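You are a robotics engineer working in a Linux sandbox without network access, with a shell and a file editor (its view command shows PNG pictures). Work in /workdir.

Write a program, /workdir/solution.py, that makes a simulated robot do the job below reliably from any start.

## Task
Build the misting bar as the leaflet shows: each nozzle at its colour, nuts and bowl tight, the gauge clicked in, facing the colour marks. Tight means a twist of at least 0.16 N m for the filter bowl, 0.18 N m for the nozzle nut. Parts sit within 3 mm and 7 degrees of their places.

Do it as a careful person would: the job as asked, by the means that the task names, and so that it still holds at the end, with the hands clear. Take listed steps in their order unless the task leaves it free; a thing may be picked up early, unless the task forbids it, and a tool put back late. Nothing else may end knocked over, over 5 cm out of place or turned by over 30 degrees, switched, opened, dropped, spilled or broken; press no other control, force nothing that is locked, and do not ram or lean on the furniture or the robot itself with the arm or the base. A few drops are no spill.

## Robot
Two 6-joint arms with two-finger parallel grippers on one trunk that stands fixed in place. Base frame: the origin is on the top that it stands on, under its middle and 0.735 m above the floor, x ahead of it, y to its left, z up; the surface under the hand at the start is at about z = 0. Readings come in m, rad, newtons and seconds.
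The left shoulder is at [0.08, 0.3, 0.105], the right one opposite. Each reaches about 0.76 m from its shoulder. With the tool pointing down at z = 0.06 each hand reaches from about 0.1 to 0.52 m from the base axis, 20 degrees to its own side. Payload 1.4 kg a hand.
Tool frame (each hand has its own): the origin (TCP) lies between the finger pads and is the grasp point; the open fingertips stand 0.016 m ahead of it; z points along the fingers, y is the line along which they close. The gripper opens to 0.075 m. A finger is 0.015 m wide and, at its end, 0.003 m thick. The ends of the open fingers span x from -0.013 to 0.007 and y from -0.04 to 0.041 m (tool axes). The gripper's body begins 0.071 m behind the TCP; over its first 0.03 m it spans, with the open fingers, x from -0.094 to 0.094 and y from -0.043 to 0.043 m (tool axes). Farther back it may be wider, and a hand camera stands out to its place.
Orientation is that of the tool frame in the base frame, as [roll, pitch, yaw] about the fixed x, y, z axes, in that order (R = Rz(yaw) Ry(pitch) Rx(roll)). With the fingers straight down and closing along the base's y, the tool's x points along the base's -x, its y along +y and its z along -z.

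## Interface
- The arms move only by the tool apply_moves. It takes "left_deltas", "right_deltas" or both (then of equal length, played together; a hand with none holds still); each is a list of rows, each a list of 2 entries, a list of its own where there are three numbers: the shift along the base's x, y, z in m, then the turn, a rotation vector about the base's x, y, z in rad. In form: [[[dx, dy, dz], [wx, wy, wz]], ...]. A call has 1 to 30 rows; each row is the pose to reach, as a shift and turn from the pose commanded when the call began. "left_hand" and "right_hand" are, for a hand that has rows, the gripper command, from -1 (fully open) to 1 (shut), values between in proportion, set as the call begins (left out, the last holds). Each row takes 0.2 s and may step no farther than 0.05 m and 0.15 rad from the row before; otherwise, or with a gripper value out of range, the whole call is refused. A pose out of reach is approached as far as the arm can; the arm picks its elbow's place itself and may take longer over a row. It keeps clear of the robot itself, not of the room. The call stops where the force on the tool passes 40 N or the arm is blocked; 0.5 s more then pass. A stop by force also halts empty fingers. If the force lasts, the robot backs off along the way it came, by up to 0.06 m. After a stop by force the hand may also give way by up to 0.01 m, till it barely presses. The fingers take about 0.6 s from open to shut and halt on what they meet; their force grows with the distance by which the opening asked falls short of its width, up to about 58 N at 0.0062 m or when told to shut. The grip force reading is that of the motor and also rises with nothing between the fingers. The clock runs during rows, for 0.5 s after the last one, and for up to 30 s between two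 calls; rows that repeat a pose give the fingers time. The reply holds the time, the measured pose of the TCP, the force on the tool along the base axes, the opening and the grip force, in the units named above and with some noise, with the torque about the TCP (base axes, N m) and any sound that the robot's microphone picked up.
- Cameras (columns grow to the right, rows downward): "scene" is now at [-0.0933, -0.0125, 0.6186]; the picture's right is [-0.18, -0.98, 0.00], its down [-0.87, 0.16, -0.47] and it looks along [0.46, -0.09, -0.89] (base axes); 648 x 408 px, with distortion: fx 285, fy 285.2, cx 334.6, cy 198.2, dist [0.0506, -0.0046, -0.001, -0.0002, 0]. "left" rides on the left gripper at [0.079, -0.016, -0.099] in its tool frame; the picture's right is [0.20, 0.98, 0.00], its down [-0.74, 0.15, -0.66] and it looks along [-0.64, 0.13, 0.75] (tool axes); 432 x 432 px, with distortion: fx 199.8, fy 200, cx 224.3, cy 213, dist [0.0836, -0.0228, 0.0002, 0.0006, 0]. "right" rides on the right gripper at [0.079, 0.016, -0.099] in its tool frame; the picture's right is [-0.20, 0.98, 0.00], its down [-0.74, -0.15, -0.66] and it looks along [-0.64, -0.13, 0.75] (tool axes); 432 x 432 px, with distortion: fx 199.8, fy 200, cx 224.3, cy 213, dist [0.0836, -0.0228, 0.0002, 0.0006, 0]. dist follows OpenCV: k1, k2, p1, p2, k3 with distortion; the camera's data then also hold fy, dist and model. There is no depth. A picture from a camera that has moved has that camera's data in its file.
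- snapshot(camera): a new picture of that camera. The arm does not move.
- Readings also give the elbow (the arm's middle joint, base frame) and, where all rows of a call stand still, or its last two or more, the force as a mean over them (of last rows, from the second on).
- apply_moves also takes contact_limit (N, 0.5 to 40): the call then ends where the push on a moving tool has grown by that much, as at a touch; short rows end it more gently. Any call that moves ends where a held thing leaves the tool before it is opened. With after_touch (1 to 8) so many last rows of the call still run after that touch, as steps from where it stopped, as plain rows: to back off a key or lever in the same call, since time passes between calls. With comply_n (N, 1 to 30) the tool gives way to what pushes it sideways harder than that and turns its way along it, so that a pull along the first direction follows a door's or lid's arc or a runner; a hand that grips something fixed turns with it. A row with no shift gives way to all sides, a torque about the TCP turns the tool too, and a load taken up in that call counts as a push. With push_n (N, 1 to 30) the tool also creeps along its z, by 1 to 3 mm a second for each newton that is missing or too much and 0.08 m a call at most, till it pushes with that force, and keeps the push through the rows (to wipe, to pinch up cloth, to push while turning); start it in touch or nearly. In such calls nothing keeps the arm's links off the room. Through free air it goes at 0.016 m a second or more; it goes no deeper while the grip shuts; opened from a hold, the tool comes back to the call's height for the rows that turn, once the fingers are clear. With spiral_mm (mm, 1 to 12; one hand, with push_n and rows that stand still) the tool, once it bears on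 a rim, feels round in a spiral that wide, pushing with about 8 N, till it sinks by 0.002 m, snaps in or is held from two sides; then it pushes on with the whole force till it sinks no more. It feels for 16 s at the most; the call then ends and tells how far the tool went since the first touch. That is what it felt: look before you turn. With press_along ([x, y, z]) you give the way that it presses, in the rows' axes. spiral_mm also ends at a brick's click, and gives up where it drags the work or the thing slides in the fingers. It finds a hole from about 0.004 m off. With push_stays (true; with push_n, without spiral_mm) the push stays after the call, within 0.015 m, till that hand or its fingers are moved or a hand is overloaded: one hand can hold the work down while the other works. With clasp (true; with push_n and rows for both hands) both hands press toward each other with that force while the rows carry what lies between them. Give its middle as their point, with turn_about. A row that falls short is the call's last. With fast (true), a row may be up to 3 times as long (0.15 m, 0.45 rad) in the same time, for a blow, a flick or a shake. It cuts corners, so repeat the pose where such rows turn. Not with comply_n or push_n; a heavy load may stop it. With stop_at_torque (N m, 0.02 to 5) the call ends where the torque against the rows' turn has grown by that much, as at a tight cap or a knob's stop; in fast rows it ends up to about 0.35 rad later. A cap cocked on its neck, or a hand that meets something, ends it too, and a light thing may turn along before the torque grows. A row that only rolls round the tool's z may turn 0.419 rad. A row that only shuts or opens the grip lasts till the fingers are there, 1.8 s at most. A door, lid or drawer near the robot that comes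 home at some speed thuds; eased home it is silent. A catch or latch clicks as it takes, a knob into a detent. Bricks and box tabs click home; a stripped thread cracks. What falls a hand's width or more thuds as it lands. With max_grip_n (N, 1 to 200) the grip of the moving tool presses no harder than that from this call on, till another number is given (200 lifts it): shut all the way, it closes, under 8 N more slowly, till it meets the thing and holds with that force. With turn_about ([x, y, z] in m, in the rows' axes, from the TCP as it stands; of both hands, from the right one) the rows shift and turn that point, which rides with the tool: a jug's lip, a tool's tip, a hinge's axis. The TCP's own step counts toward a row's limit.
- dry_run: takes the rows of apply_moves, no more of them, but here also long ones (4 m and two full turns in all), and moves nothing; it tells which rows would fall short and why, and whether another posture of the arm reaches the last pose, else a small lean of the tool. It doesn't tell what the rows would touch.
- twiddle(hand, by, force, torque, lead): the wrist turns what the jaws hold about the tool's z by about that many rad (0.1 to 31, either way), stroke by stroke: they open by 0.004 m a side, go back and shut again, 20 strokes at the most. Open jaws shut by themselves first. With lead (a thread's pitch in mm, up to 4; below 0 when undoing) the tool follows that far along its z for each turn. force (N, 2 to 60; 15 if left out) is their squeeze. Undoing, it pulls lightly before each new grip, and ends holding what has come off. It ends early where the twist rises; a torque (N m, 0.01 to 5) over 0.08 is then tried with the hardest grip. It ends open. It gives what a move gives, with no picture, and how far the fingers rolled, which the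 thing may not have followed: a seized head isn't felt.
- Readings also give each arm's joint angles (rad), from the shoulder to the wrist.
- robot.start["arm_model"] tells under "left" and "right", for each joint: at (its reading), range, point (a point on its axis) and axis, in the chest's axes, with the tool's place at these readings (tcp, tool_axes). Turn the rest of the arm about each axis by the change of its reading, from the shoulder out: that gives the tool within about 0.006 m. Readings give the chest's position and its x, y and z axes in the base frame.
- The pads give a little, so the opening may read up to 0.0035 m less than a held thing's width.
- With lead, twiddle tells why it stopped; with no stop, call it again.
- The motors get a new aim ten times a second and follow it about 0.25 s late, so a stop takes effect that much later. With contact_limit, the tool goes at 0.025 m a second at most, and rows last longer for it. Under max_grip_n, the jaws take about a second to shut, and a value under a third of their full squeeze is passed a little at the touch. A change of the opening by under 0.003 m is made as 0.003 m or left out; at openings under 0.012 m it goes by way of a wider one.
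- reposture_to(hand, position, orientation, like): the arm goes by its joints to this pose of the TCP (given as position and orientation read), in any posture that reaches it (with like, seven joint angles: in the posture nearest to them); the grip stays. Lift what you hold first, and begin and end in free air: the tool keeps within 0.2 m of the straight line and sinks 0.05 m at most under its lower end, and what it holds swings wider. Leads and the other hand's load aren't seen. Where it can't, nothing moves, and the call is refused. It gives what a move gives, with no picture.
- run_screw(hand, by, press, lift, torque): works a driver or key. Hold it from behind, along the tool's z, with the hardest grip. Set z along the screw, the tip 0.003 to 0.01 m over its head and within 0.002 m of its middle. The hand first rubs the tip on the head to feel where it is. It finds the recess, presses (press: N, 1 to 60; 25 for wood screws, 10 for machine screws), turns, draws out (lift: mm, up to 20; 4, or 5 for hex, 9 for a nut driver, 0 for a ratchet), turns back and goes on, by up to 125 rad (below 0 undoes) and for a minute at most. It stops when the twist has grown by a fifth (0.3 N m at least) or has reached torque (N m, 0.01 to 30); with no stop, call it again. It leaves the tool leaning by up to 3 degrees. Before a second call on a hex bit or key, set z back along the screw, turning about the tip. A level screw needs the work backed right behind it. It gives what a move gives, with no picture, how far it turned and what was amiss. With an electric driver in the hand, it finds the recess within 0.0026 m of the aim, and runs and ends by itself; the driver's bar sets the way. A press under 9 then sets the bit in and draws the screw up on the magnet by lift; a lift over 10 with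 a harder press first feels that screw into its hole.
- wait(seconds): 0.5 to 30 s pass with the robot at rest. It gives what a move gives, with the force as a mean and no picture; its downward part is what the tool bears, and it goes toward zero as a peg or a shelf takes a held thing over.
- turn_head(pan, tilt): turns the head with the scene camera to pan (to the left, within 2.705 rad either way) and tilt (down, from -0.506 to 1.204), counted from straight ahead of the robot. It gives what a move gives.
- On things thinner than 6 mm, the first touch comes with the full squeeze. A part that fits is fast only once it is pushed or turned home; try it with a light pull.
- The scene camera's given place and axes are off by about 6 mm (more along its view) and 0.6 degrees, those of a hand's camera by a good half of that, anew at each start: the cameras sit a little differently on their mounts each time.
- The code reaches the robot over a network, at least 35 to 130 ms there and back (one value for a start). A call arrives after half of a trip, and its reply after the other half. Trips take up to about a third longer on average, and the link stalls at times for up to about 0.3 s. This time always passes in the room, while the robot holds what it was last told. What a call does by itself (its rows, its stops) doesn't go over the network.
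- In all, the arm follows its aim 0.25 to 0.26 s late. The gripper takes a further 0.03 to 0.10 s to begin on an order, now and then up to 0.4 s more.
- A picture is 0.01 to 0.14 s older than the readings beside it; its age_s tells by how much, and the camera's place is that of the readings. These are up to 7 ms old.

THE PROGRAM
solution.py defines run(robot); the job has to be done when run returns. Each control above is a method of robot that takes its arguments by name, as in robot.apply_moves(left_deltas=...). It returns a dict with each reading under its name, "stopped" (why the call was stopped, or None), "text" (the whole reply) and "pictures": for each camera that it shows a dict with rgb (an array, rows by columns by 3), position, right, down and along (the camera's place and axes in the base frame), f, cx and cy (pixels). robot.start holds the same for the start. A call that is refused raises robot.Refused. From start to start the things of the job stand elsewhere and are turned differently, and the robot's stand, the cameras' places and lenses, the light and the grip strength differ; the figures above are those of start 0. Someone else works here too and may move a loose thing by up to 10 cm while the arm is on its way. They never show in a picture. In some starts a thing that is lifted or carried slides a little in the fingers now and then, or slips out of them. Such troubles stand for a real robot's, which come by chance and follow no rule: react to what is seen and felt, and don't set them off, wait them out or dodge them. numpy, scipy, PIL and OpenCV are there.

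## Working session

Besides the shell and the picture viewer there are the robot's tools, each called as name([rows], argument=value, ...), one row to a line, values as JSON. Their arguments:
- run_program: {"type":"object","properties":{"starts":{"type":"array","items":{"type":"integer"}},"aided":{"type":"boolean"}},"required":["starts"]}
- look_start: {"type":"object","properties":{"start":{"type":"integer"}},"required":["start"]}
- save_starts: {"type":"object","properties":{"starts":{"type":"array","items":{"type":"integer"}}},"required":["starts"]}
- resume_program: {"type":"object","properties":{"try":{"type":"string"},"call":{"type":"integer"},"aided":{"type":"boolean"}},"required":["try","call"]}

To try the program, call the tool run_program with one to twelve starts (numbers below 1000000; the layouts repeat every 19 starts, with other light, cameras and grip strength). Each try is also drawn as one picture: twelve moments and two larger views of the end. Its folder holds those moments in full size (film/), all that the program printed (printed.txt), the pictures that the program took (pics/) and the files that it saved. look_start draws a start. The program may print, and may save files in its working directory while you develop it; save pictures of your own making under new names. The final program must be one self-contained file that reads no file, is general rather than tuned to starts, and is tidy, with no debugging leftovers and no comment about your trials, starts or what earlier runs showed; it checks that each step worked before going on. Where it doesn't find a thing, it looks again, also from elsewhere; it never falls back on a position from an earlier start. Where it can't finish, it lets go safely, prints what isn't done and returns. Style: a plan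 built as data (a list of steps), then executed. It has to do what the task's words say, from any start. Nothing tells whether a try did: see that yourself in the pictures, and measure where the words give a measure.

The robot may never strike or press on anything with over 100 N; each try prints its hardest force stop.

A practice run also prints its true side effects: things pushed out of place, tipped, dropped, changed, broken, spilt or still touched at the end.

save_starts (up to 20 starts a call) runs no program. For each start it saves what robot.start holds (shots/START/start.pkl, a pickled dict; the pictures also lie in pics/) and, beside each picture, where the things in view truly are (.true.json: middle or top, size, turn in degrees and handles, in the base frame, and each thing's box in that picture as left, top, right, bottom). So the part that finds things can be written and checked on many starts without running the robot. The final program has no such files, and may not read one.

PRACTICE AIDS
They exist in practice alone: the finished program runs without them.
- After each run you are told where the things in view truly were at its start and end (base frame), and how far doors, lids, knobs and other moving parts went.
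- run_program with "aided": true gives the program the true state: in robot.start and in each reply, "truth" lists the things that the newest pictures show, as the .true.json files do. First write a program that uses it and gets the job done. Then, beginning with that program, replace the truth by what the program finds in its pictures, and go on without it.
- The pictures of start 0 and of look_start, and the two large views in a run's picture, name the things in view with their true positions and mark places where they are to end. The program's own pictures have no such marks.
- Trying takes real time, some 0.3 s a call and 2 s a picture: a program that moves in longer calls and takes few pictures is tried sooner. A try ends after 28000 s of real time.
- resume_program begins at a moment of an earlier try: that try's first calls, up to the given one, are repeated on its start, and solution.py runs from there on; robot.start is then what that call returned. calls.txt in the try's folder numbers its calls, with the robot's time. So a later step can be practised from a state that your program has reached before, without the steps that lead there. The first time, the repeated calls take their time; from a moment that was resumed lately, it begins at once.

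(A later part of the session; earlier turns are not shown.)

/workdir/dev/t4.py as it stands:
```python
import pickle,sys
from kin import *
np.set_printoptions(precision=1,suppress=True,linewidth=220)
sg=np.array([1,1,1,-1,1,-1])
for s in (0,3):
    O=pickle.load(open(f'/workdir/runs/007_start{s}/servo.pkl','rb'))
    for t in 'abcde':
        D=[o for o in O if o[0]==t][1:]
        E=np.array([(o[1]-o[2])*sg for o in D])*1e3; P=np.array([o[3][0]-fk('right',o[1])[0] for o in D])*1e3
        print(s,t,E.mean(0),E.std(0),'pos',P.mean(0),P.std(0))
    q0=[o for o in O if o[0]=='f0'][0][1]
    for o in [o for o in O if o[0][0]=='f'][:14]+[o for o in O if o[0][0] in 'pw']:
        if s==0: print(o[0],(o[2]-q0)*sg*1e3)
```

```bash
cd /workdir/dev; python3 t4.py
```

```text
0 a [11.3 14.9 26.9 28.4 17.8 15.8] [3.1 3.  4.6 3.3 1.8 2.5] pos [-1.  -0.2 11.2] [1.2 0.7 1. ]
0 b [ 7.6 17.8 14.1 15.1 13.9 14.5] [1.6 3.1 3.4 2.6 1.3 1.7] pos [-0.9  0.3  8.9] [0.8 0.5 0.9]
0 c [10.7 13.8 13.6 11.7 15.1 10. ] [1.9 3.2 5.9 3.2 1.6 2.5] pos [ 0.1 -0.5  7.6] [0.7 0.4 1.1]
0 d [ 2.3  2.  -3.5  2.9  3.4  0.9] [2.1 2.1 7.3 3.8 1.3 1.8] pos [-1.5 -0.6 -0.3] [1.  0.8 1.8]
0 e [ 5.8 18.3  6.8 10.1 12.8 14.6] [1.6 6.1 9.4 5.1 2.4 2. ] pos [-1.6  0.6  7.1] [1.1 0.4 1.1]
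f0 [ -5.8 -16.3 -15.9 -16.4 -14.5 -15.6]
f1 [ -5.8 -14.9 -14.1 -11.3 -11.7 -12. ]
f2 [ -3.7 -12.5 -12.6  -9.4  -8.7 -12.2]
f3 [ -2.6 -12.3 -11.5  -9.6  -6.2  -5.8]
f4 [ -1.  -11.5  -7.8  -5.   -6.7  -5.4]
f5 [-0.3 -8.2 -5.9 -2.9 -4.3  1.4]
f6 [ 0.9 -7.8 -1.8  2.6 -3.9  2.1]
f0 [-13.5 -16.7 -13.  -14.9 -16.   -9.4]
f1 [-10.7 -13.9 -12.3 -11.  -14.3  -5.2]
f2 [ -8.  -12.5 -10.7  -8.6 -10.7  -6.9]
f3 [ -6.9 -12.6  -6.2  -6.6  -6.2  -6.5]
f4 [ -2.1 -11.1  -3.3  -2.6  -3.5  -2.3]
f5 [-0.9 -9.8 -0.6  0.2 -3.6 -1.5]
f6 [-0.1 -9.2  3.8  2.8 -0.5  3.6]
p0 [ -9.6 -11.6 -17.5 -16.3 -15.5 -15.8]
p0.2 [ -9.5 -11.6 -14.5 -11.3 -13.7 -12.3]
p0.2 [ -9.1 -12.1 -13.4  -8.8 -11.8 -10.8]
p0.2 [ -9.2 -11.3 -14.3  -9.8 -11.8 -10.7]
p0 [ -7.9 -18.1 -15.7 -18.5 -14.5 -15.4]
p0.4 [ -7.5 -12.9 -14.1 -11.7 -10.7 -12.4]
p0.4 [ -7.7 -12.4 -14.1 -11.8 -11.1  -8.7]
p0.4 [ -7.9  -5.6 -14.6 -12.   -9.1  -8.6]
p0 [-17.  -11.1 -18.1 -13.5 -16.1  -8.5]
p0.6 [-10.3  -4.5 -14.1  -8.5  -9.4  -4.7]
p0.6 [ -9.2  -4.3 -14.5  -9.1  -8.4  -4.7]
p0.6 [ -9.5  -4.4 -14.1  -8.8  -7.4  -4.4]
p0 [ -9.9 -16.4 -15.  -15.1 -17.5 -15.5]
p0.8 [-4.2 -8.1 -7.6 -8.4 -9.1 -8.7]
p0.8 [-5.8 -7.5 -4.4 -8.7 -7.2 -8.1]
p0.8 [-5.6 -4.2 -3.5 -7.6 -6.4 -4.8]
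p0 [-14.7 -14.   -8.3  -7.5 -15.8 -11.7]
p1.0 [-9.9 -6.2  5.5  0.5 -8.5 -3.1]
p1.0 [-9.7 -4.7  5.2  0.1 -6.7  0.3]
p1.0 [-5.9 -4.   1.3 -0.1 -5.2 -0. ]
p0 [-13.2  -9.2 -22.  -18.4 -18.7 -13.2]
p1.3 [-9.4  4.2 -5.4 -6.5 -5.2 -0.1]
p1.3 [-9.6  4.6 -6.5 -5.3 -3.9  2.6]
p1.3 [-9.4  4.7 -6.8 -5.5 -2.9  2.9]
w [-9.3  3.  -5.6 -4.2 -2.   3.1]
w [-9.3  3.  -5.6 -4.2 -2.   3.1]
w [-9.3  3.  -5.6 -4.2 -2.   3.1]
3 a [ 9.7 17.  17.6 22.1 19.3 17.5] [5.4 7.8 3.6 5.6 1.4 6.5] pos [-2.   0.2  9.6] [1.8 2.2 2. ]
3 b [ 9.3 18.8  8.  14.1 15.8 15.4] [2.7 3.1 5.2 3.1 0.9 2.7] pos [-1.9 -0.3  7.6] [0.6 1.  0.8]
3 c [ 5.6 18.3 10.8 14.3 12.7 16.8] [2.5 2.7 3.9 2.7 2.  3.1] pos [-1.6  0.7  8.2] [0.4 0.6 0.7]
3 d [ 1.5  2.3 -1.4  2.1  3.8  0.8] [2.1 1.8 5.1 2.3 1.4 1.3] pos [-0.9 -0.1  0.3] [0.7 0.7 1.5]
3 e [ 6.8 15.8  4.3  6.4 12.5 13.8] [4.  4.7 7.1 4.4 2.  5.1] pos [-1.   0.3  5.8] [1.4 1.1 1. ]
```

```bash
cd /workdir; ls; ls dev runs; wc -l dev/*.py
```

```text
dev
mont.py
pics
runs
shots
solution.py
start0
dev:
__pycache__
cal.pkl
cam.py
g.json
geo.py
k0.py
kin.py
lib.py
mock.py
t1.py
t2.py
t3.py
t4.py
vis.py

runs:
002_start0
003_start0
004_start0
004_start1
004_start2
004_start3
005_start0
005_start3
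006_start0
006_start3
007_start0
007_start3
   18 dev/cam.py
   25 dev/geo.py
   21 dev/k0.py
   56 dev/kin.py
   45 dev/lib.py
   30 dev/mock.py
   11 dev/t1.py
   48 dev/t2.py
   23 dev/t3.py
   13 dev/t4.py
  169 dev/vis.py
  459 total
```

```bash
cd /workdir; cat dev/kin.py dev/lib.py dev/vis.py dev/geo.py; cat dev/g.json
```

```text
import numpy as np
from scipy.spatial.transform import Rotation as Rot
SIDE={'left':1,'right':-1}
LIM=np.array([[-2.5,2.5],[-1.536,2.059],[0.035,3.054],[-1.536,1.536],[0.035,3.107],[-2.059,2.059]])
L1=0.264; L2=np.hypot(0.245,0.06); B2=np.arctan2(0.06,0.245); L3=0.074
TCP=np.array([0.044,0,0.1663])
T0=np.array([[0,0,1.],[0,1,0],[-1,0,0]])
def rx(a): c,s=np.cos(a),np.sin(a); return np.array([[1,0,0],[0,c,-s],[0,s,c]])
def ry(a): c,s=np.cos(a),np.sin(a); return np.array([[c,0,s],[0,1,0],[-s,0,c]])
def rz(a): c,s=np.cos(a),np.sin(a); return np.array([[c,-s,0],[s,c,0],[0,0,1]])
def rv(w): return Rot.from_rotvec(w).as_matrix()
def lg(R): return Rot.from_matrix(R).as_rotvec()
def fk(h,q,full=False):
    s=-SIDE[h]
    R1=rz(s*q[0]); p2=np.array([0.06,-0.3*s,0.105])+R1@[0.02,0,0]
    R2=R1@ry(q[1]); p3=p2+R2@[0,0,L1]
    R3=R2@ry(q[2]-np.pi/2); p4=p3+R3@[0.245,0,0.06]
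    R4=R3@ry(q[3]); w=p4+R4@[L3,0,0]
    R5=R4@rz(-s*(q[4]-np.pi/2))
    R=R5@rx(s*q[5])@T0
    if full: return w+R@TCP,R,[np.array([0.06,-0.3*s,0.105]),p2,p3,p4,w,w],[s*np.array([0,0,1.]),R1[:,1],R1[:,1],R1[:,1],-s*R4[:,2],s*R5[:,0]]
    return w+R@TCP,R
def ik(h,p,R):
    s=-SIDE[h]
    w=p-R@TCP-[0.06,-0.3*s,0.105]
    a=np.arctan2(w[1],w[0]); M=rz(-a)@R@T0.T
    pitch=np.arctan2(-M[2,0],M[0,0]); yaw=np.arcsin(np.clip(M[1,0],-1,1)); roll=np.arctan2(-M[1,2],M[1,1])
    u=np.hypot(w[0],w[1])-0.02-L3*np.cos(pitch); v=w[2]+L3*np.sin(pitch)
    d=np.hypot(u,v); c=(d*d-L1*L1-L2*L2)/(2*L1*L2)
    if abs(c)>1: return None
    e=np.arccos(c)
    q2=np.arctan2(u,v)-np.arctan2(L2*np.sin(e),L1+L2*np.cos(e))
    q3=e+B2
    q4=pitch-q2-(q3-np.pi/2)
    return np.array([s*a,q2,q3,(q4+np.pi)%(2*np.pi)-np.pi,np.pi/2-s*yaw,s*roll])
def margin(h,p,R):
    q=ik(h,np.array(p,float),R)
    return -1 if q is None else min((q-LIM[:,0]).min(),(LIM[:,1]-q).min())
DOWN=np.diag([-1.,1,-1])
def q6(r,h): return np.delete(np.array(r[h+'_joint angles']),2)
def pose(r,h): return np.array(r[h+'_position']),Rot.from_euler('xyz',r[h+'_orientation']).as_matrix()
if __name__=='__main__':
    import pickle
    np.set_printoptions(precision=4,suppress=True,linewidth=160)
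    for s in (0,2,13):
        d=pickle.load(open(f'/workdir/shots/{s}/start.pkl','rb'))
        for h in SIDE:
            p,R=pose(d,h); q=q6(d,h); P,Q=fk(h,q)
            print(P-p,lg(Q@R.T),ik(h,p,R)-q)
    for tilt in (0,10,20,30,45):
        print('tilt',tilt)
        o=[]
        for r in np.arange(0.05,0.66,0.05):
            zs=[z for z in np.arange(0.0,0.5,0.005) if margin('left',[0.06+r,0.3,z],ry(-np.radians(tilt))@DOWN)>0.03]
            o.append(f'{r:.2f}:'+(f'{min(zs):.2f}-{max(zs):.3f}' if zs else '-'))
        print(' '.join(o))
import numpy as np, pickle, time, json
from kin import *
np.set_printoptions(precision=4,suppress=True,linewidth=200)
class Bot:
    def __init__(s,robot):
        s.robot=robot; s.r=robot.start; s.log=[]; s.n=0
        s.cmd={h:pose(s.r,h) for h in SIDE}
    def keep(s,r):
        s.r=r; return r
    def rows(s,h,poses,**k):
        for i in range(0,len(poses),30):
            p0,R0=s.cmd[h]; ch=poses[i:i+30]
            rows=[[[float(x) for x in p-p0],[float(x) for x in lg(R@R0.T)]] for p,R in ch]
            r=s.keep(s.robot.apply_moves(**{h+'_deltas':rows},**k))
            s.cmd[h]=ch[-1]
            if r['stopped'] or 'out of reach' in r['text']:
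                print('STOP',r['stopped'],[l for l in r['text'].split('\n') if 'reach' in l]); s.cmd[h]=pose(r,h); break
        return r
    def line(s,h,p,R=None,step=0.04,hold=0,**k):
        p0,R0=s.cmd[h]; p=np.array(p,float); R=R0 if R is None else R
        w=lg(R@R0.T); n=int(max(np.linalg.norm(p-p0)/step,np.linalg.norm(w)/0.13))+1
        P=[(p0+(p-p0)*i/n,rv(w*i/n)@R0) for i in range(1,n+1)]
        m=min(margin(h,*x) for x in P)
        assert m>0.0,(m,p)
        return s.rows(h,P+[P[-1]]*hold,**k)
    def joint(s,h,p,R,hold=0,**k):
        p=np.array(p,float); assert margin(h,p,R)>0.0,(p,ik(h,p,R))
        q0=ik(h,*s.cmd[h]); q1=ik(h,p,R)
        for n in range(1,200):
            P=[fk(h,q0+(q1-q0)*i/n) for i in range(n+1)]
            if all(np.linalg.norm(a[0]-b[0])<0.045 and np.linalg.norm(lg(a[1]@b[1].T))<0.14 for a,b in zip(P,P[1:])): break
        return s.rows(h,P[1:]+[P[-1]]*hold,**k)
    def snap(s,c,tag=''):
        r=s.robot.snapshot(camera=c); pic=r['pictures'][c]
        s.log.append(dict(cam=c,tag=tag,pic=pic,r={k:v for k,v in s.r.items() if k not in('pictures','text','arm_model')},truth=r.get('truth'),cmd=dict(s.cmd)))
        from PIL import Image
        Image.fromarray(pic['rgb']).save(f'v{len(s.log)-1:03d}_{c}_{tag}.png')
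        return pic
    def save(s): pickle.dump(s.log,open('log.pkl','wb'))
    def show(s,h,tag=''):
        p,R=pose(s.r,h); pc,Rc=s.cmd[h]
        print(tag,'t',s.r['clock'],'p',p,'err mm',np.round((p-pc)*1e3,1),'deg',np.round(np.degrees(lg(R@Rc.T)),1),'dq',np.round(q6(s.r,h)-ik(h,pc,Rc),3),'F',s.r[h+'_wrist_force'],'M',s.r[h+'_moment'],'w',s.r[h+'_width'],s.r[h+'_finger_force'])
def ori(h,p,tilt=0,roll=0,side=0):
    a=np.arctan2(p[1]-0.3*SIDE[h],p[0]-0.06)
    return rz(a)@ry(-np.radians(tilt))@rx(np.radians(side))@rz(np.radians(roll))@DOWN
import numpy as np, cv2
from scipy.spatial import ConvexHull
from kin import *
X,Y,Z=np.eye(3)
PALETTE={'wood':(178,140,96),'table':(112,146,132),'rack':(140,100,68),'plate':(150,152,156),'pipe':(185,185,188),'bore':(80,80,82),
 'black':(48,47,49),'pit':(18,17,17),'hand':(48,47,48),'red':(195,60,58),'yellow':(215,178,40),'green':(55,145,72),'blue':(55,105,195),
 'orange':(215,120,50),'seal':(180,70,55),'white':(215,213,208),'mesh':(140,140,145),'glass':(128,138,146),'brass':(150,110,25),'none':(128,128,128)}
NAMES=list(PALETTE); MAT={n:i for i,n in enumerate(NAMES)}; COL=np.array([PALETTE[n] for n in NAMES],float)
def unit(v): return v/np.maximum(np.linalg.norm(v,axis=-1,keepdims=True),1e-12)
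def frame(a):
    u=unit(np.cross(a,X if abs(a[0])<0.9 else Y)); return np.array([u,np.cross(a,u),a]).T
def lathe(profile,at=(0,0,0),axis=Z):
    return [('round',(np.array(at)+axis*z0)*1e-3,axis,(z1-z0)*1e-3,d0*5e-4,d1*5e-4,m) for z0,z1,d0,d1,m in profile]
def box(x,y,z,m): return [('hull',np.array([[a,b,c] for a in x for b in y for c in z])*1e-3,m)]
def hull(P,m): return [('hull',np.array(P)*1e-3,m)]
class Model:
    def __init__(s,pieces):
        r=[p for p in pieces if p[0]=='round']; h=[p for p in pieces if p[0]=='hull']
        s.C=np.array([p[1] for p in r]).reshape(-1,3); s.A=np.array([p[2] for p in r]).reshape(-1,3)
        s.H,s.R0,s.R1=(np.array([p[k] for p in r]) for k in (3,4,5))
        s.F=[frame(a) for a in s.A]
        s.mat=np.array([MAT[p[-1]] for p in r+h]); s.planes=[]; s.lines=[]
        t=np.linspace(0,2*np.pi,12,endpoint=False); ring=np.c_[np.cos(t),np.sin(t),0*t]
        s.points=[np.r_[c+r0*ring@F.T,c+a*H+r1*ring@F.T] for c,a,H,r0,r1,F in zip(s.C,s.A,s.H,s.R0,s.R1,s.F)]
        for k,p in enumerate(h):
            ch=ConvexHull(p[1]); s.planes.append(np.unique(ch.equations.round(9),axis=0)); s.points.append(p[1])
            for i,nb in enumerate(ch.neighbors):
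                for j in nb[nb>i]:
                    if ch.equations[i,:3]@ch.equations[j,:3]<0.999:
                        a,b=np.intersect1d(ch.simplices[i],ch.simplices[j]); s.lines.append((len(r)+k,p[1][a],p[1][b]))
        s.mid=np.array([(P.min(0)+P.max(0))/2 for P in s.points]); s.rad=np.array([np.linalg.norm(P-m,axis=1).max() for P,m in zip(s.points,s.mid)])*1.02
    def cast(s,o,d):
        n=len(d); best=np.full(n,np.inf); idx=np.full(n,-1); nor=np.zeros((n,3))
        v=s.mid-o; along=d@v.T
        near=((v*v).sum(1)-along**2<s.rad**2)&(along>-s.rad)
        for k in np.flatnonzero(near.any(0)):
            i=np.flatnonzero(near[:,k]); D=d[i]
            with np.errstate(all='ignore'):
                if k<len(s.H):
                    a=s.A[k]; w=o-s.C[k]; wz=w@a; dz=D@a; g=(s.R1[k]-s.R0[k])/s.H[k]; r=s.R0[k]+g*wz
                    A=1-dz*dz*(1+g*g); B=D@w-wz*dz-r*g*dz; C=w@w-wz*wz-r*r
                    t=(-B-np.sqrt(B*B-A*C))/A; z=wz+t*dz; t[~((z>=0)&(z<=s.H[k]))]=np.inf
                    N=unit(w+t[:,None]*D-z[:,None]*a)-g*a
                    if not 0<=wz<=s.H[k]:
                        zc,rc,sg=(0,s.R0[k],-1) if wz<0 else (s.H[k],s.R1[k],1)
                        tc=(zc-wz)/dz; cap=((w+tc[:,None]*D-zc*a)**2).sum(1)<rc*rc
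                        t[cap]=tc[cap]; N[cap]=sg*a
                else:
                    E=s.planes[k-len(s.H)]; den=D@E[:,:3].T; T=-(E[:,:3]@o+E[:,3])/den
                    ent=np.where(den<0,T,-np.inf); t=ent.max(1); N=E[ent.argmax(1),:3]
                    t[t>np.where(den>0,T,np.inf).min(1)]=np.inf
            ok=(t>0)&(t<best[i]); i=i[ok]; best[i]=t[ok]; idx[i]=k; nor[i]=N[ok]
        return best,idx,unit(nor)
    def edges(s,o,gap):
        out=[]; lines=list(s.lines)
        for k,(c,a,H,r0,r1,F) in enumerate(zip(s.C,s.A,s.H,s.R0,s.R1,s.F)):
            step=gap*np.linalg.norm(c-o)
            for z,r in ((0,r0),(H,r1))[int(H<2e-4):]:
                t=np.linspace(0,2*np.pi,int(2*np.pi*r/step)+8,endpoint=False)[:,None]
                out.append((k,c+z*a+r*(np.cos(t)*F[:,0]+np.sin(t)*F[:,1]),np.cos(t)*F[:,1]-np.sin(t)*F[:,0]))
            w=(o-c)@F; m=(r0+(r1-r0)/H*w[2])/max(np.hypot(w[0],w[1]),1e-9)
            if abs(m)<1 and H>1e-3:
                for t in np.arctan2(w[1],w[0])+np.array([-1,1])*np.arccos(m):
                    u=np.cos(t)*F[:,0]+np.sin(t)*F[:,1]; lines.append((k,c+r0*u,c+H*a+r1*u))
        for k,a,b in lines:
            L=np.linalg.norm(b-a)
            if L<1e-3: continue
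            n=min(int(L/(gap*np.linalg.norm((a+b)/2-o))/(1+L/0.15))+1,60); t=(np.arange(n)[:,None]+0.5)/n
            out.append((k,a+t*(b-a),np.tile((b-a)/L,(n,1))))
        return np.concatenate([np.full(len(P),k) for k,P,T in out]),np.concatenate([P for k,P,T in out]),np.concatenate([T for k,P,T in out])
class Body:
    def __init__(s,model,p,R=None): s.model=model; s.p=np.array(p,float); s.R=np.eye(3) if R is None else R
class View:
    def __init__(s,pic,c=None,R=None):
        s.img=pic['rgb'].astype(np.float32)
        s.f=np.array([pic['f'],pic['fy']]); s.c0=np.array([pic['cx'],pic['cy']]); s.dist=np.array(pic['dist'],float)
        s.p=np.array(pic['position'],float) if c is None else c
        s.R=Rot.from_matrix(np.array([pic['right'],pic['down'],pic['along']]).T).as_matrix() if R is None else R
    def bend(s,n):
        k1,k2,p1,p2=s.dist[:4]; x,y=n[...,0],n[...,1]; r=np.minimum(x*x+y*y,3.0); g=1+k1*r+k2*r*r
        return np.stack([x*g+2*p1*x*y+p2*(r+2*x*x),y*g+p1*(r+2*y*y)+2*p2*x*y],-1)
    def pixel(s,P):
        L=(P-s.p)@s.R
        return s.bend(L[...,:2]/np.maximum(L[...,2:],1e-4))*s.f+s.c0
    def ray(s,uv):
        m=(np.asarray(uv,float)-s.c0)/s.f; n=m.copy()
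        for _ in range(5): n+=m-s.bend(n)
        return unit(np.concatenate([n,np.ones_like(n[...,:1])],-1)@s.R.T)
    def onz(s,uv,z):
        d=s.ray(uv); return s.p+d*((z-s.p[2])/d[...,2:])
    def inside(s,uv,m=3):
        return (uv>m).all(-1)&(uv<np.array(s.img.shape[1::-1])-1-m).all(-1)
    def sample(s,uv):
        uv=uv.astype(np.float32); return cv2.remap(s.img,uv[...,0],uv[...,1],cv2.INTER_LINEAR,borderMode=cv2.BORDER_REPLICATE)
    def cast(s,bodies,uv):
        d=s.ray(uv); n=len(d)
        t=np.where(d[:,2]<-1e-3,-s.p[2]/np.minimum(d[:,2],-1e-3),9.0); mat=np.where(t<9,MAT['table'],MAT['none']); who=np.full(n,-1); piece=np.full(n,-1); N=np.tile(Z,(n,1))
        for j,b in enumerate(bodies):
            tb,k,nb=b.model.cast((s.p-b.p)@b.R,d@b.R); ok=tb<t
            t[ok]=tb[ok]; mat[ok]=b.model.mat[k[ok]]; who[ok]=j; piece[ok]=k[ok]; N[ok]=nb[ok]@b.R.T
        return t,who,piece,mat,N
def shade(mat,N): return COL[mat]*(0.72+0.28*N[:,2:])
def outline(v,body,world,gap=3.0,off=1.2):
    k,P,T=body.model.edges((v.p-body.p)@body.R,gap/v.f[0])
    W=body.p+P@body.R.T; uv=v.pixel(W); ok=v.inside(uv,5)
    k,P,W,T,uv=k[ok],P[ok],W[ok],T[ok],uv[ok]
    t=unit(v.pixel(W+1e-4*T@body.R.T)-uv); n=np.c_[-t[:,1],t[:,0]]; m=len(k)
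    bodies=[body]+[b for b in world if b is not body]
    d,who,piece,mat,N=(x.reshape(4,m,*x.shape[1:]) for x in v.cast(bodies,np.concatenate([uv+e*n for e in (-0.15,0.15,-off,off)])))
    dist=np.linalg.norm(W-v.p,axis=1)
    own=((who[:2]==0)&(piece[:2]==k)&(abs(d[:2]-dist)<0.004+0.01*dist)).any(0)&(d[:2].min(0)>dist-0.004-0.01*dist)
    a,b=shade(mat[2],N[2]),shade(mat[3],N[3])
    sharp=(mat[0]!=mat[1])|((N[0]*N[1]).sum(1)<0.5)
    ok=own&sharp&(mat[0]==mat[2])&(mat[1]==mat[3])&(np.linalg.norm(a-b,axis=1)>22)&(mat!=MAT['hand']).all(0)&(mat!=MAT['none']).all(0)
    return dict(P=P[ok],n=n[ok],a=a[ok],b=b[ok],k=k[ok],ma=mat[2][ok],mb=mat[3][ok])
def mix(c):
    m=c.mean(-1,keepdims=True); return c-0.55*m
def seek(v,body,o,reach):
    uv=v.pixel(body.p+o['P']@body.R.T); n=o['n']; t=np.c_[n[:,1],-n[:,0]]
    s=np.arange(-reach-2,reach+2.01,0.5); G=uv[:,None]+s[None,:,None]*n[:,None]
    prof=(v.sample(G)+v.sample(G+t[:,None])+v.sample(G-t[:,None]))/3
    e=mix(o['b']-o['a']); size=np.linalg.norm(e,axis=1,keepdims=True); e=e/size
    D=mix(prof[:,4:]-prof[:,:-4]); s=s[2:-2]
    g=(D*e[:,None]).sum(2); cos=g/(np.linalg.norm(D,axis=2)+3)
    mid=mix((prof[:,4:]+prof[:,:-4])/2); want=mix((o['a']+o['b'])/2)[:,None]
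    like=np.exp(-((mid-want)**2).sum(2)/(2*(22+0.3*size)**2))
    score=np.minimum(g/size,0.8)*np.clip(cos,0,1)**2*like*np.exp(-0.7*(s/reach)**2)
    peak=np.zeros_like(g,bool); peak[:,2:-2]=(g[:,2:-2]>=g[:,1:-3])&(g[:,2:-2]>=g[:,3:-1])
    score=score*peak; i=np.clip(score.argmax(1),2,len(s)-3); r=np.arange(len(i))
    g0,g1,g2=g[r,i-2],g[r,i],g[r,i+2]
    at=s[i]+np.clip(0.5*(g2-g0)/np.maximum(2*g1-g0-g2,1e-3),-0.5,0.5)
    return uv+at[:,None]*n,np.clip(score[r,i]/0.3,0,1)*np.clip(g1/15,0,1)
def lever(v,W,n):
    uv=v.pixel(W); return uv,np.stack([((v.pixel(W+1e-5*e)-uv)*n).sum(1)/1e-5 for e in np.eye(3)],1)
def draw(v,items,scale=3,crop=None):
    im=cv2.resize(np.clip(v.img,0,255).astype(np.uint8),None,fx=scale,fy=scale,interpolation=cv2.INTER_CUBIC)
    for uv,c in items:
        for u in uv: cv2.circle(im,tuple(int(x) for x in np.round(((u+.5)*scale-.5)*8)),9,c,-1,cv2.LINE_AA,3)
    return im
def render(v,bodies,step=1):
    h,w=v.img.shape[:2]; uv=np.stack(np.meshgrid(np.arange(0,w,step),np.arange(0,h,step)),-1)
    t,who,piece,mat,N=v.cast(bodies,uv.reshape(-1,2)); return shade(mat,N).reshape(*uv.shape[:2],3).astype(np.uint8)
def slide(v,sets,reach,step=2,off=2.0):
    uv=np.concatenate([v.pixel(b.p+o['P']@b.R.T) for b,o in sets]); n,a,b=(np.concatenate([o[k] for _,o in sets]) for k in 'nab')
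    e=mix(b-a); size=np.linalg.norm(e,axis=1); pick=np.argsort(-size*np.random.default_rng(0).uniform(.3,1,len(size)))[:300]
    uv,n,a,b,e,size=uv[pick],n[pick],a[pick],b[pick],e[pick],size[pick]
    g=np.arange(-reach,reach+.1,step); S=np.stack(np.meshgrid(g,g),-1).reshape(-1,1,2)
    A,B=mix(v.sample(S+uv-off*n)),mix(v.sample(S+uv+off*n)); D=B-A
    g=(D*e).sum(2)/size; like=np.exp(-(((A+B)/2-mix(a+b)/2)**2).sum(2)/(2*(22+0.3*size)**2))
    sc=(np.clip(g/size,0,.7)*np.clip(g/(np.linalg.norm(D,axis=2)+3),0,1)**2*like).mean(1)
    sc=sc*np.exp(-.1*(S[:,0]**2).sum(1)/reach**2)
    return S[sc.argmax(),0],uv.mean(0),sc.max()
def turn_between(a,b):
    c=np.cross(a,b); s=np.linalg.norm(c)
    return rv(c/max(s,1e-12)*np.arctan2(s,a@b))
def fitcam(v,bodies,world,reaches=(12,8,6,4,3,2,2),coarse=32,st=.008,sr=.05):
    p0,R0=v.p.copy(),v.R.copy()
    if coarse:
        S,c,sc=slide(v,[(b,outline(v,b,world)) for b in bodies],coarse); v.R=turn_between(v.ray(c+S),v.ray(c))@v.R
    for reach in reaches:
        O=[outline(v,b,world) for b in bodies]; E=[seek(v,b,o,reach) for b,o in zip(bodies,O) if len(o['P'])]
        W=np.concatenate([b.p+o['P']@b.R.T for b,o in zip(bodies,O)]); n=np.concatenate([o['n'] for o in O]); e=np.concatenate([x[0] for x in E]); w0=np.concatenate([x[1] for x in E])
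        for it in range(4):
            uv,g=lever(v,W,n); r=((e-uv)*n).sum(1); J=-np.c_[g,np.cross(W-v.p,g)]
            c=max(reach/(3+it),.5); w=w0/(1+(r/c)**2)**2/(c*c*4)
            Pr=np.diag([st**-2]*3+[sr**-2]*3); x0=np.r_[p0-v.p,lg(R0@v.R.T)]
            Hh=J.T@(J*w[:,None])+Pr; x=np.linalg.solve(Hh,J.T@(w*r)+Pr@x0)
            v.p=v.p+x[:3]; v.R=rv(x[3:])@v.R
    return dict(O=O,e=e,w=w0,r=r,J=J,W=W,n=n,q=(w0*(abs(r)<1)).mean(),H=Hh)
from vis import *
G=dict(lx0=-45.,lx1=-21.,lw=20.6,pz=16.5,px0=-49.,px1=41.,py0=-198.,py1=175.,tz=75.5,tid=11.9,tod=18.5,sz=60.,sd=28.,sd0=24.,s0=27.,gy=59.,gz=71.,gd=17.4,gid=8.3,gz0=56.,gs=19.,fy=125.,fz=75.,fid=23.8,fod=34.7,oz=65.,oz0=62.,od=44.2,od1=42.,fd=45.,fd0=45.,f0=20.,cz=42.,cd=22.7,ly=0.,kx0=12.,kx1=18.,kw=3.,kz=46.,k1=88.,k2=-27.5,k3=-137.5,e0=-197.,e1=-181.,ed=28.,i0=154.,i1=162.,i2=190.,id0=22.,id1=16.,id2=15.,bx0=-185.,bx1=145.,by0=-435.,by1=425.)
def bar(g=G):
    g=type('g',(),g)
    p=box((g.px0,g.px1),(g.py0,g.py1),(11,g.pz),'plate')
    p+=lathe([(-184,g.i0,g.cd,g.cd,'pipe'),(g.e0,g.e1,g.ed,g.ed,'pipe'),(g.i0,g.i1,g.id0,g.id0,'orange'),(g.i1,g.i2,g.id1,g.id2,'orange')],(0,0,g.cz),Y)
    for i,c in enumerate(('red','yellow','green','blue')):
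        y=-56*i
        p+=box((g.lx0,g.lx1),(y+g.ly-g.lw,y+g.ly+g.lw),(g.pz,g.pz+.1),c)
        p+=lathe([(g.s0,g.sz,g.sd0,g.sd,'pipe'),(g.sz,g.tz,g.tod,g.tod,'pipe'),(g.tz,g.tz+.05,g.tid,g.tid,'bore')],(0,y,0))
    p+=lathe([(45,g.gz0,g.gs,g.gs,'pipe'),(g.gz0,g.gz,g.gd,g.gd,'blue'),(g.gz,g.gz+.05,g.gid,g.gid,'pit')],(0,g.gy,0))
    p+=lathe([(g.f0,g.oz0,g.fd0,g.fd,'black'),(g.oz0,g.oz,g.od,g.od1,'seal'),(g.oz,g.fz,g.fod,g.fod,'black'),(g.fz,g.fz+.05,g.fid,g.fid,'pit')],(0,g.fy,0))
    for y in (g.k1,g.k2,g.k3): p+=box((-g.kx1,-g.kx0),(y-g.kw,y+g.kw),(19,g.kz),'black')+box((g.kx0,g.kx1),(y-g.kw,y+g.kw),(19,g.kz),'black')
    p+=box((g.bx0,g.bx1),(g.by0,g.by1),(0,9),'wood')
    return Model(p)
def hand(w):
    w=w*500
    p=box((-85,-3),(-52,52),(-135,-68),'hand')
    for s in (-1,1):
        p+=hull([(-4,s*w,17),(4,s*w,17),(-4,s*(w+3),17),(4,s*(w+3),17),(9,s*w,-10),(12,s*(w-1),-68),(12,s*(w+24),-55),(12,s*(w+24),-68),(-85,s*(w-1),-68),(-85,s*(w+24),-68),(-30,s*w,-15)],'hand')
    return Model(p)
def gains(img):
    x=img[::4,::4].reshape(-1,3)+1; a=np.log(x[:,0]/x[:,1]); b=np.log(x[:,1]/x[:,2])
    m=(a>.13)&(a<.36)&(b>.2)&(b<.6)&(x[:,1]>60)
    return (COL[MAT['wood']]/np.median(x[m],0)).astype(np.float32) if m.sum()>100 else np.ones(3,np.float32)
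{"lx0": -47.13132448587772, "lx1": -23.202009282637714, "lw": 20.986658202922097, "pz": 18.626610822933415, "px0": -50.37616884460827, "px1": 39.00423584581829, "py0": -201.32924974401993, "py1": 177.77721390084758, "tz": 78.32210402171447, "tid": 12.152445968861374, "tod": 18.93580596969914, "sz": 60.13861778831708, "sd": 30.0291895960182, "sd0": 26.785798699510632, "s0": 30.743596066129065, "gy": 60.08980008194667, "gz": 73.84941335203267, "gd": 17.720372113304364, "gid": 8.45519676799042, "gz0": 58.621483744479946, "gs": 21.704374659339603, "fy": 128.07590146775985, "fz": 78.32890064804718, "fid": 24.568757345335527, "fod": 34.5839566227816, "oz": 66.35899479313979, "oz0": 64.98273251823447, "od": 44.6873024114286, "od1": 46.11336200450471, "fd": 48.8967179445698, "fd0": 45.25790677598867, "f0": 21.819740163134004, "cz": 42.40309545955793, "cd": 25.13153261144189, "ly": -0.03290093172406269, "kx0": 2.495992481592383, "kx1": 16.53041781506607, "kw": 4.399951894515405, "kz": 47.40037076541635, "k1": 87.94520727223222, "k2": -28.122147998008398, "k3": -140.10827180986718, "e0": -201.3556313653174, "e1": -184.14582345442375, "ed": 29.24835581795731, "i0": 158.0311272160452, "i1": 164.04817966182517, "i2": 185.90581996830954, "id0": 23.81344788433268, "id1": 17.75961188155711, "id2": 13.243793016437712, "bx0": -184.65579497975847, "bx1": 142.78014310059172, "by0": -439.51503148728864, "by1": 415.7395154115723}
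```

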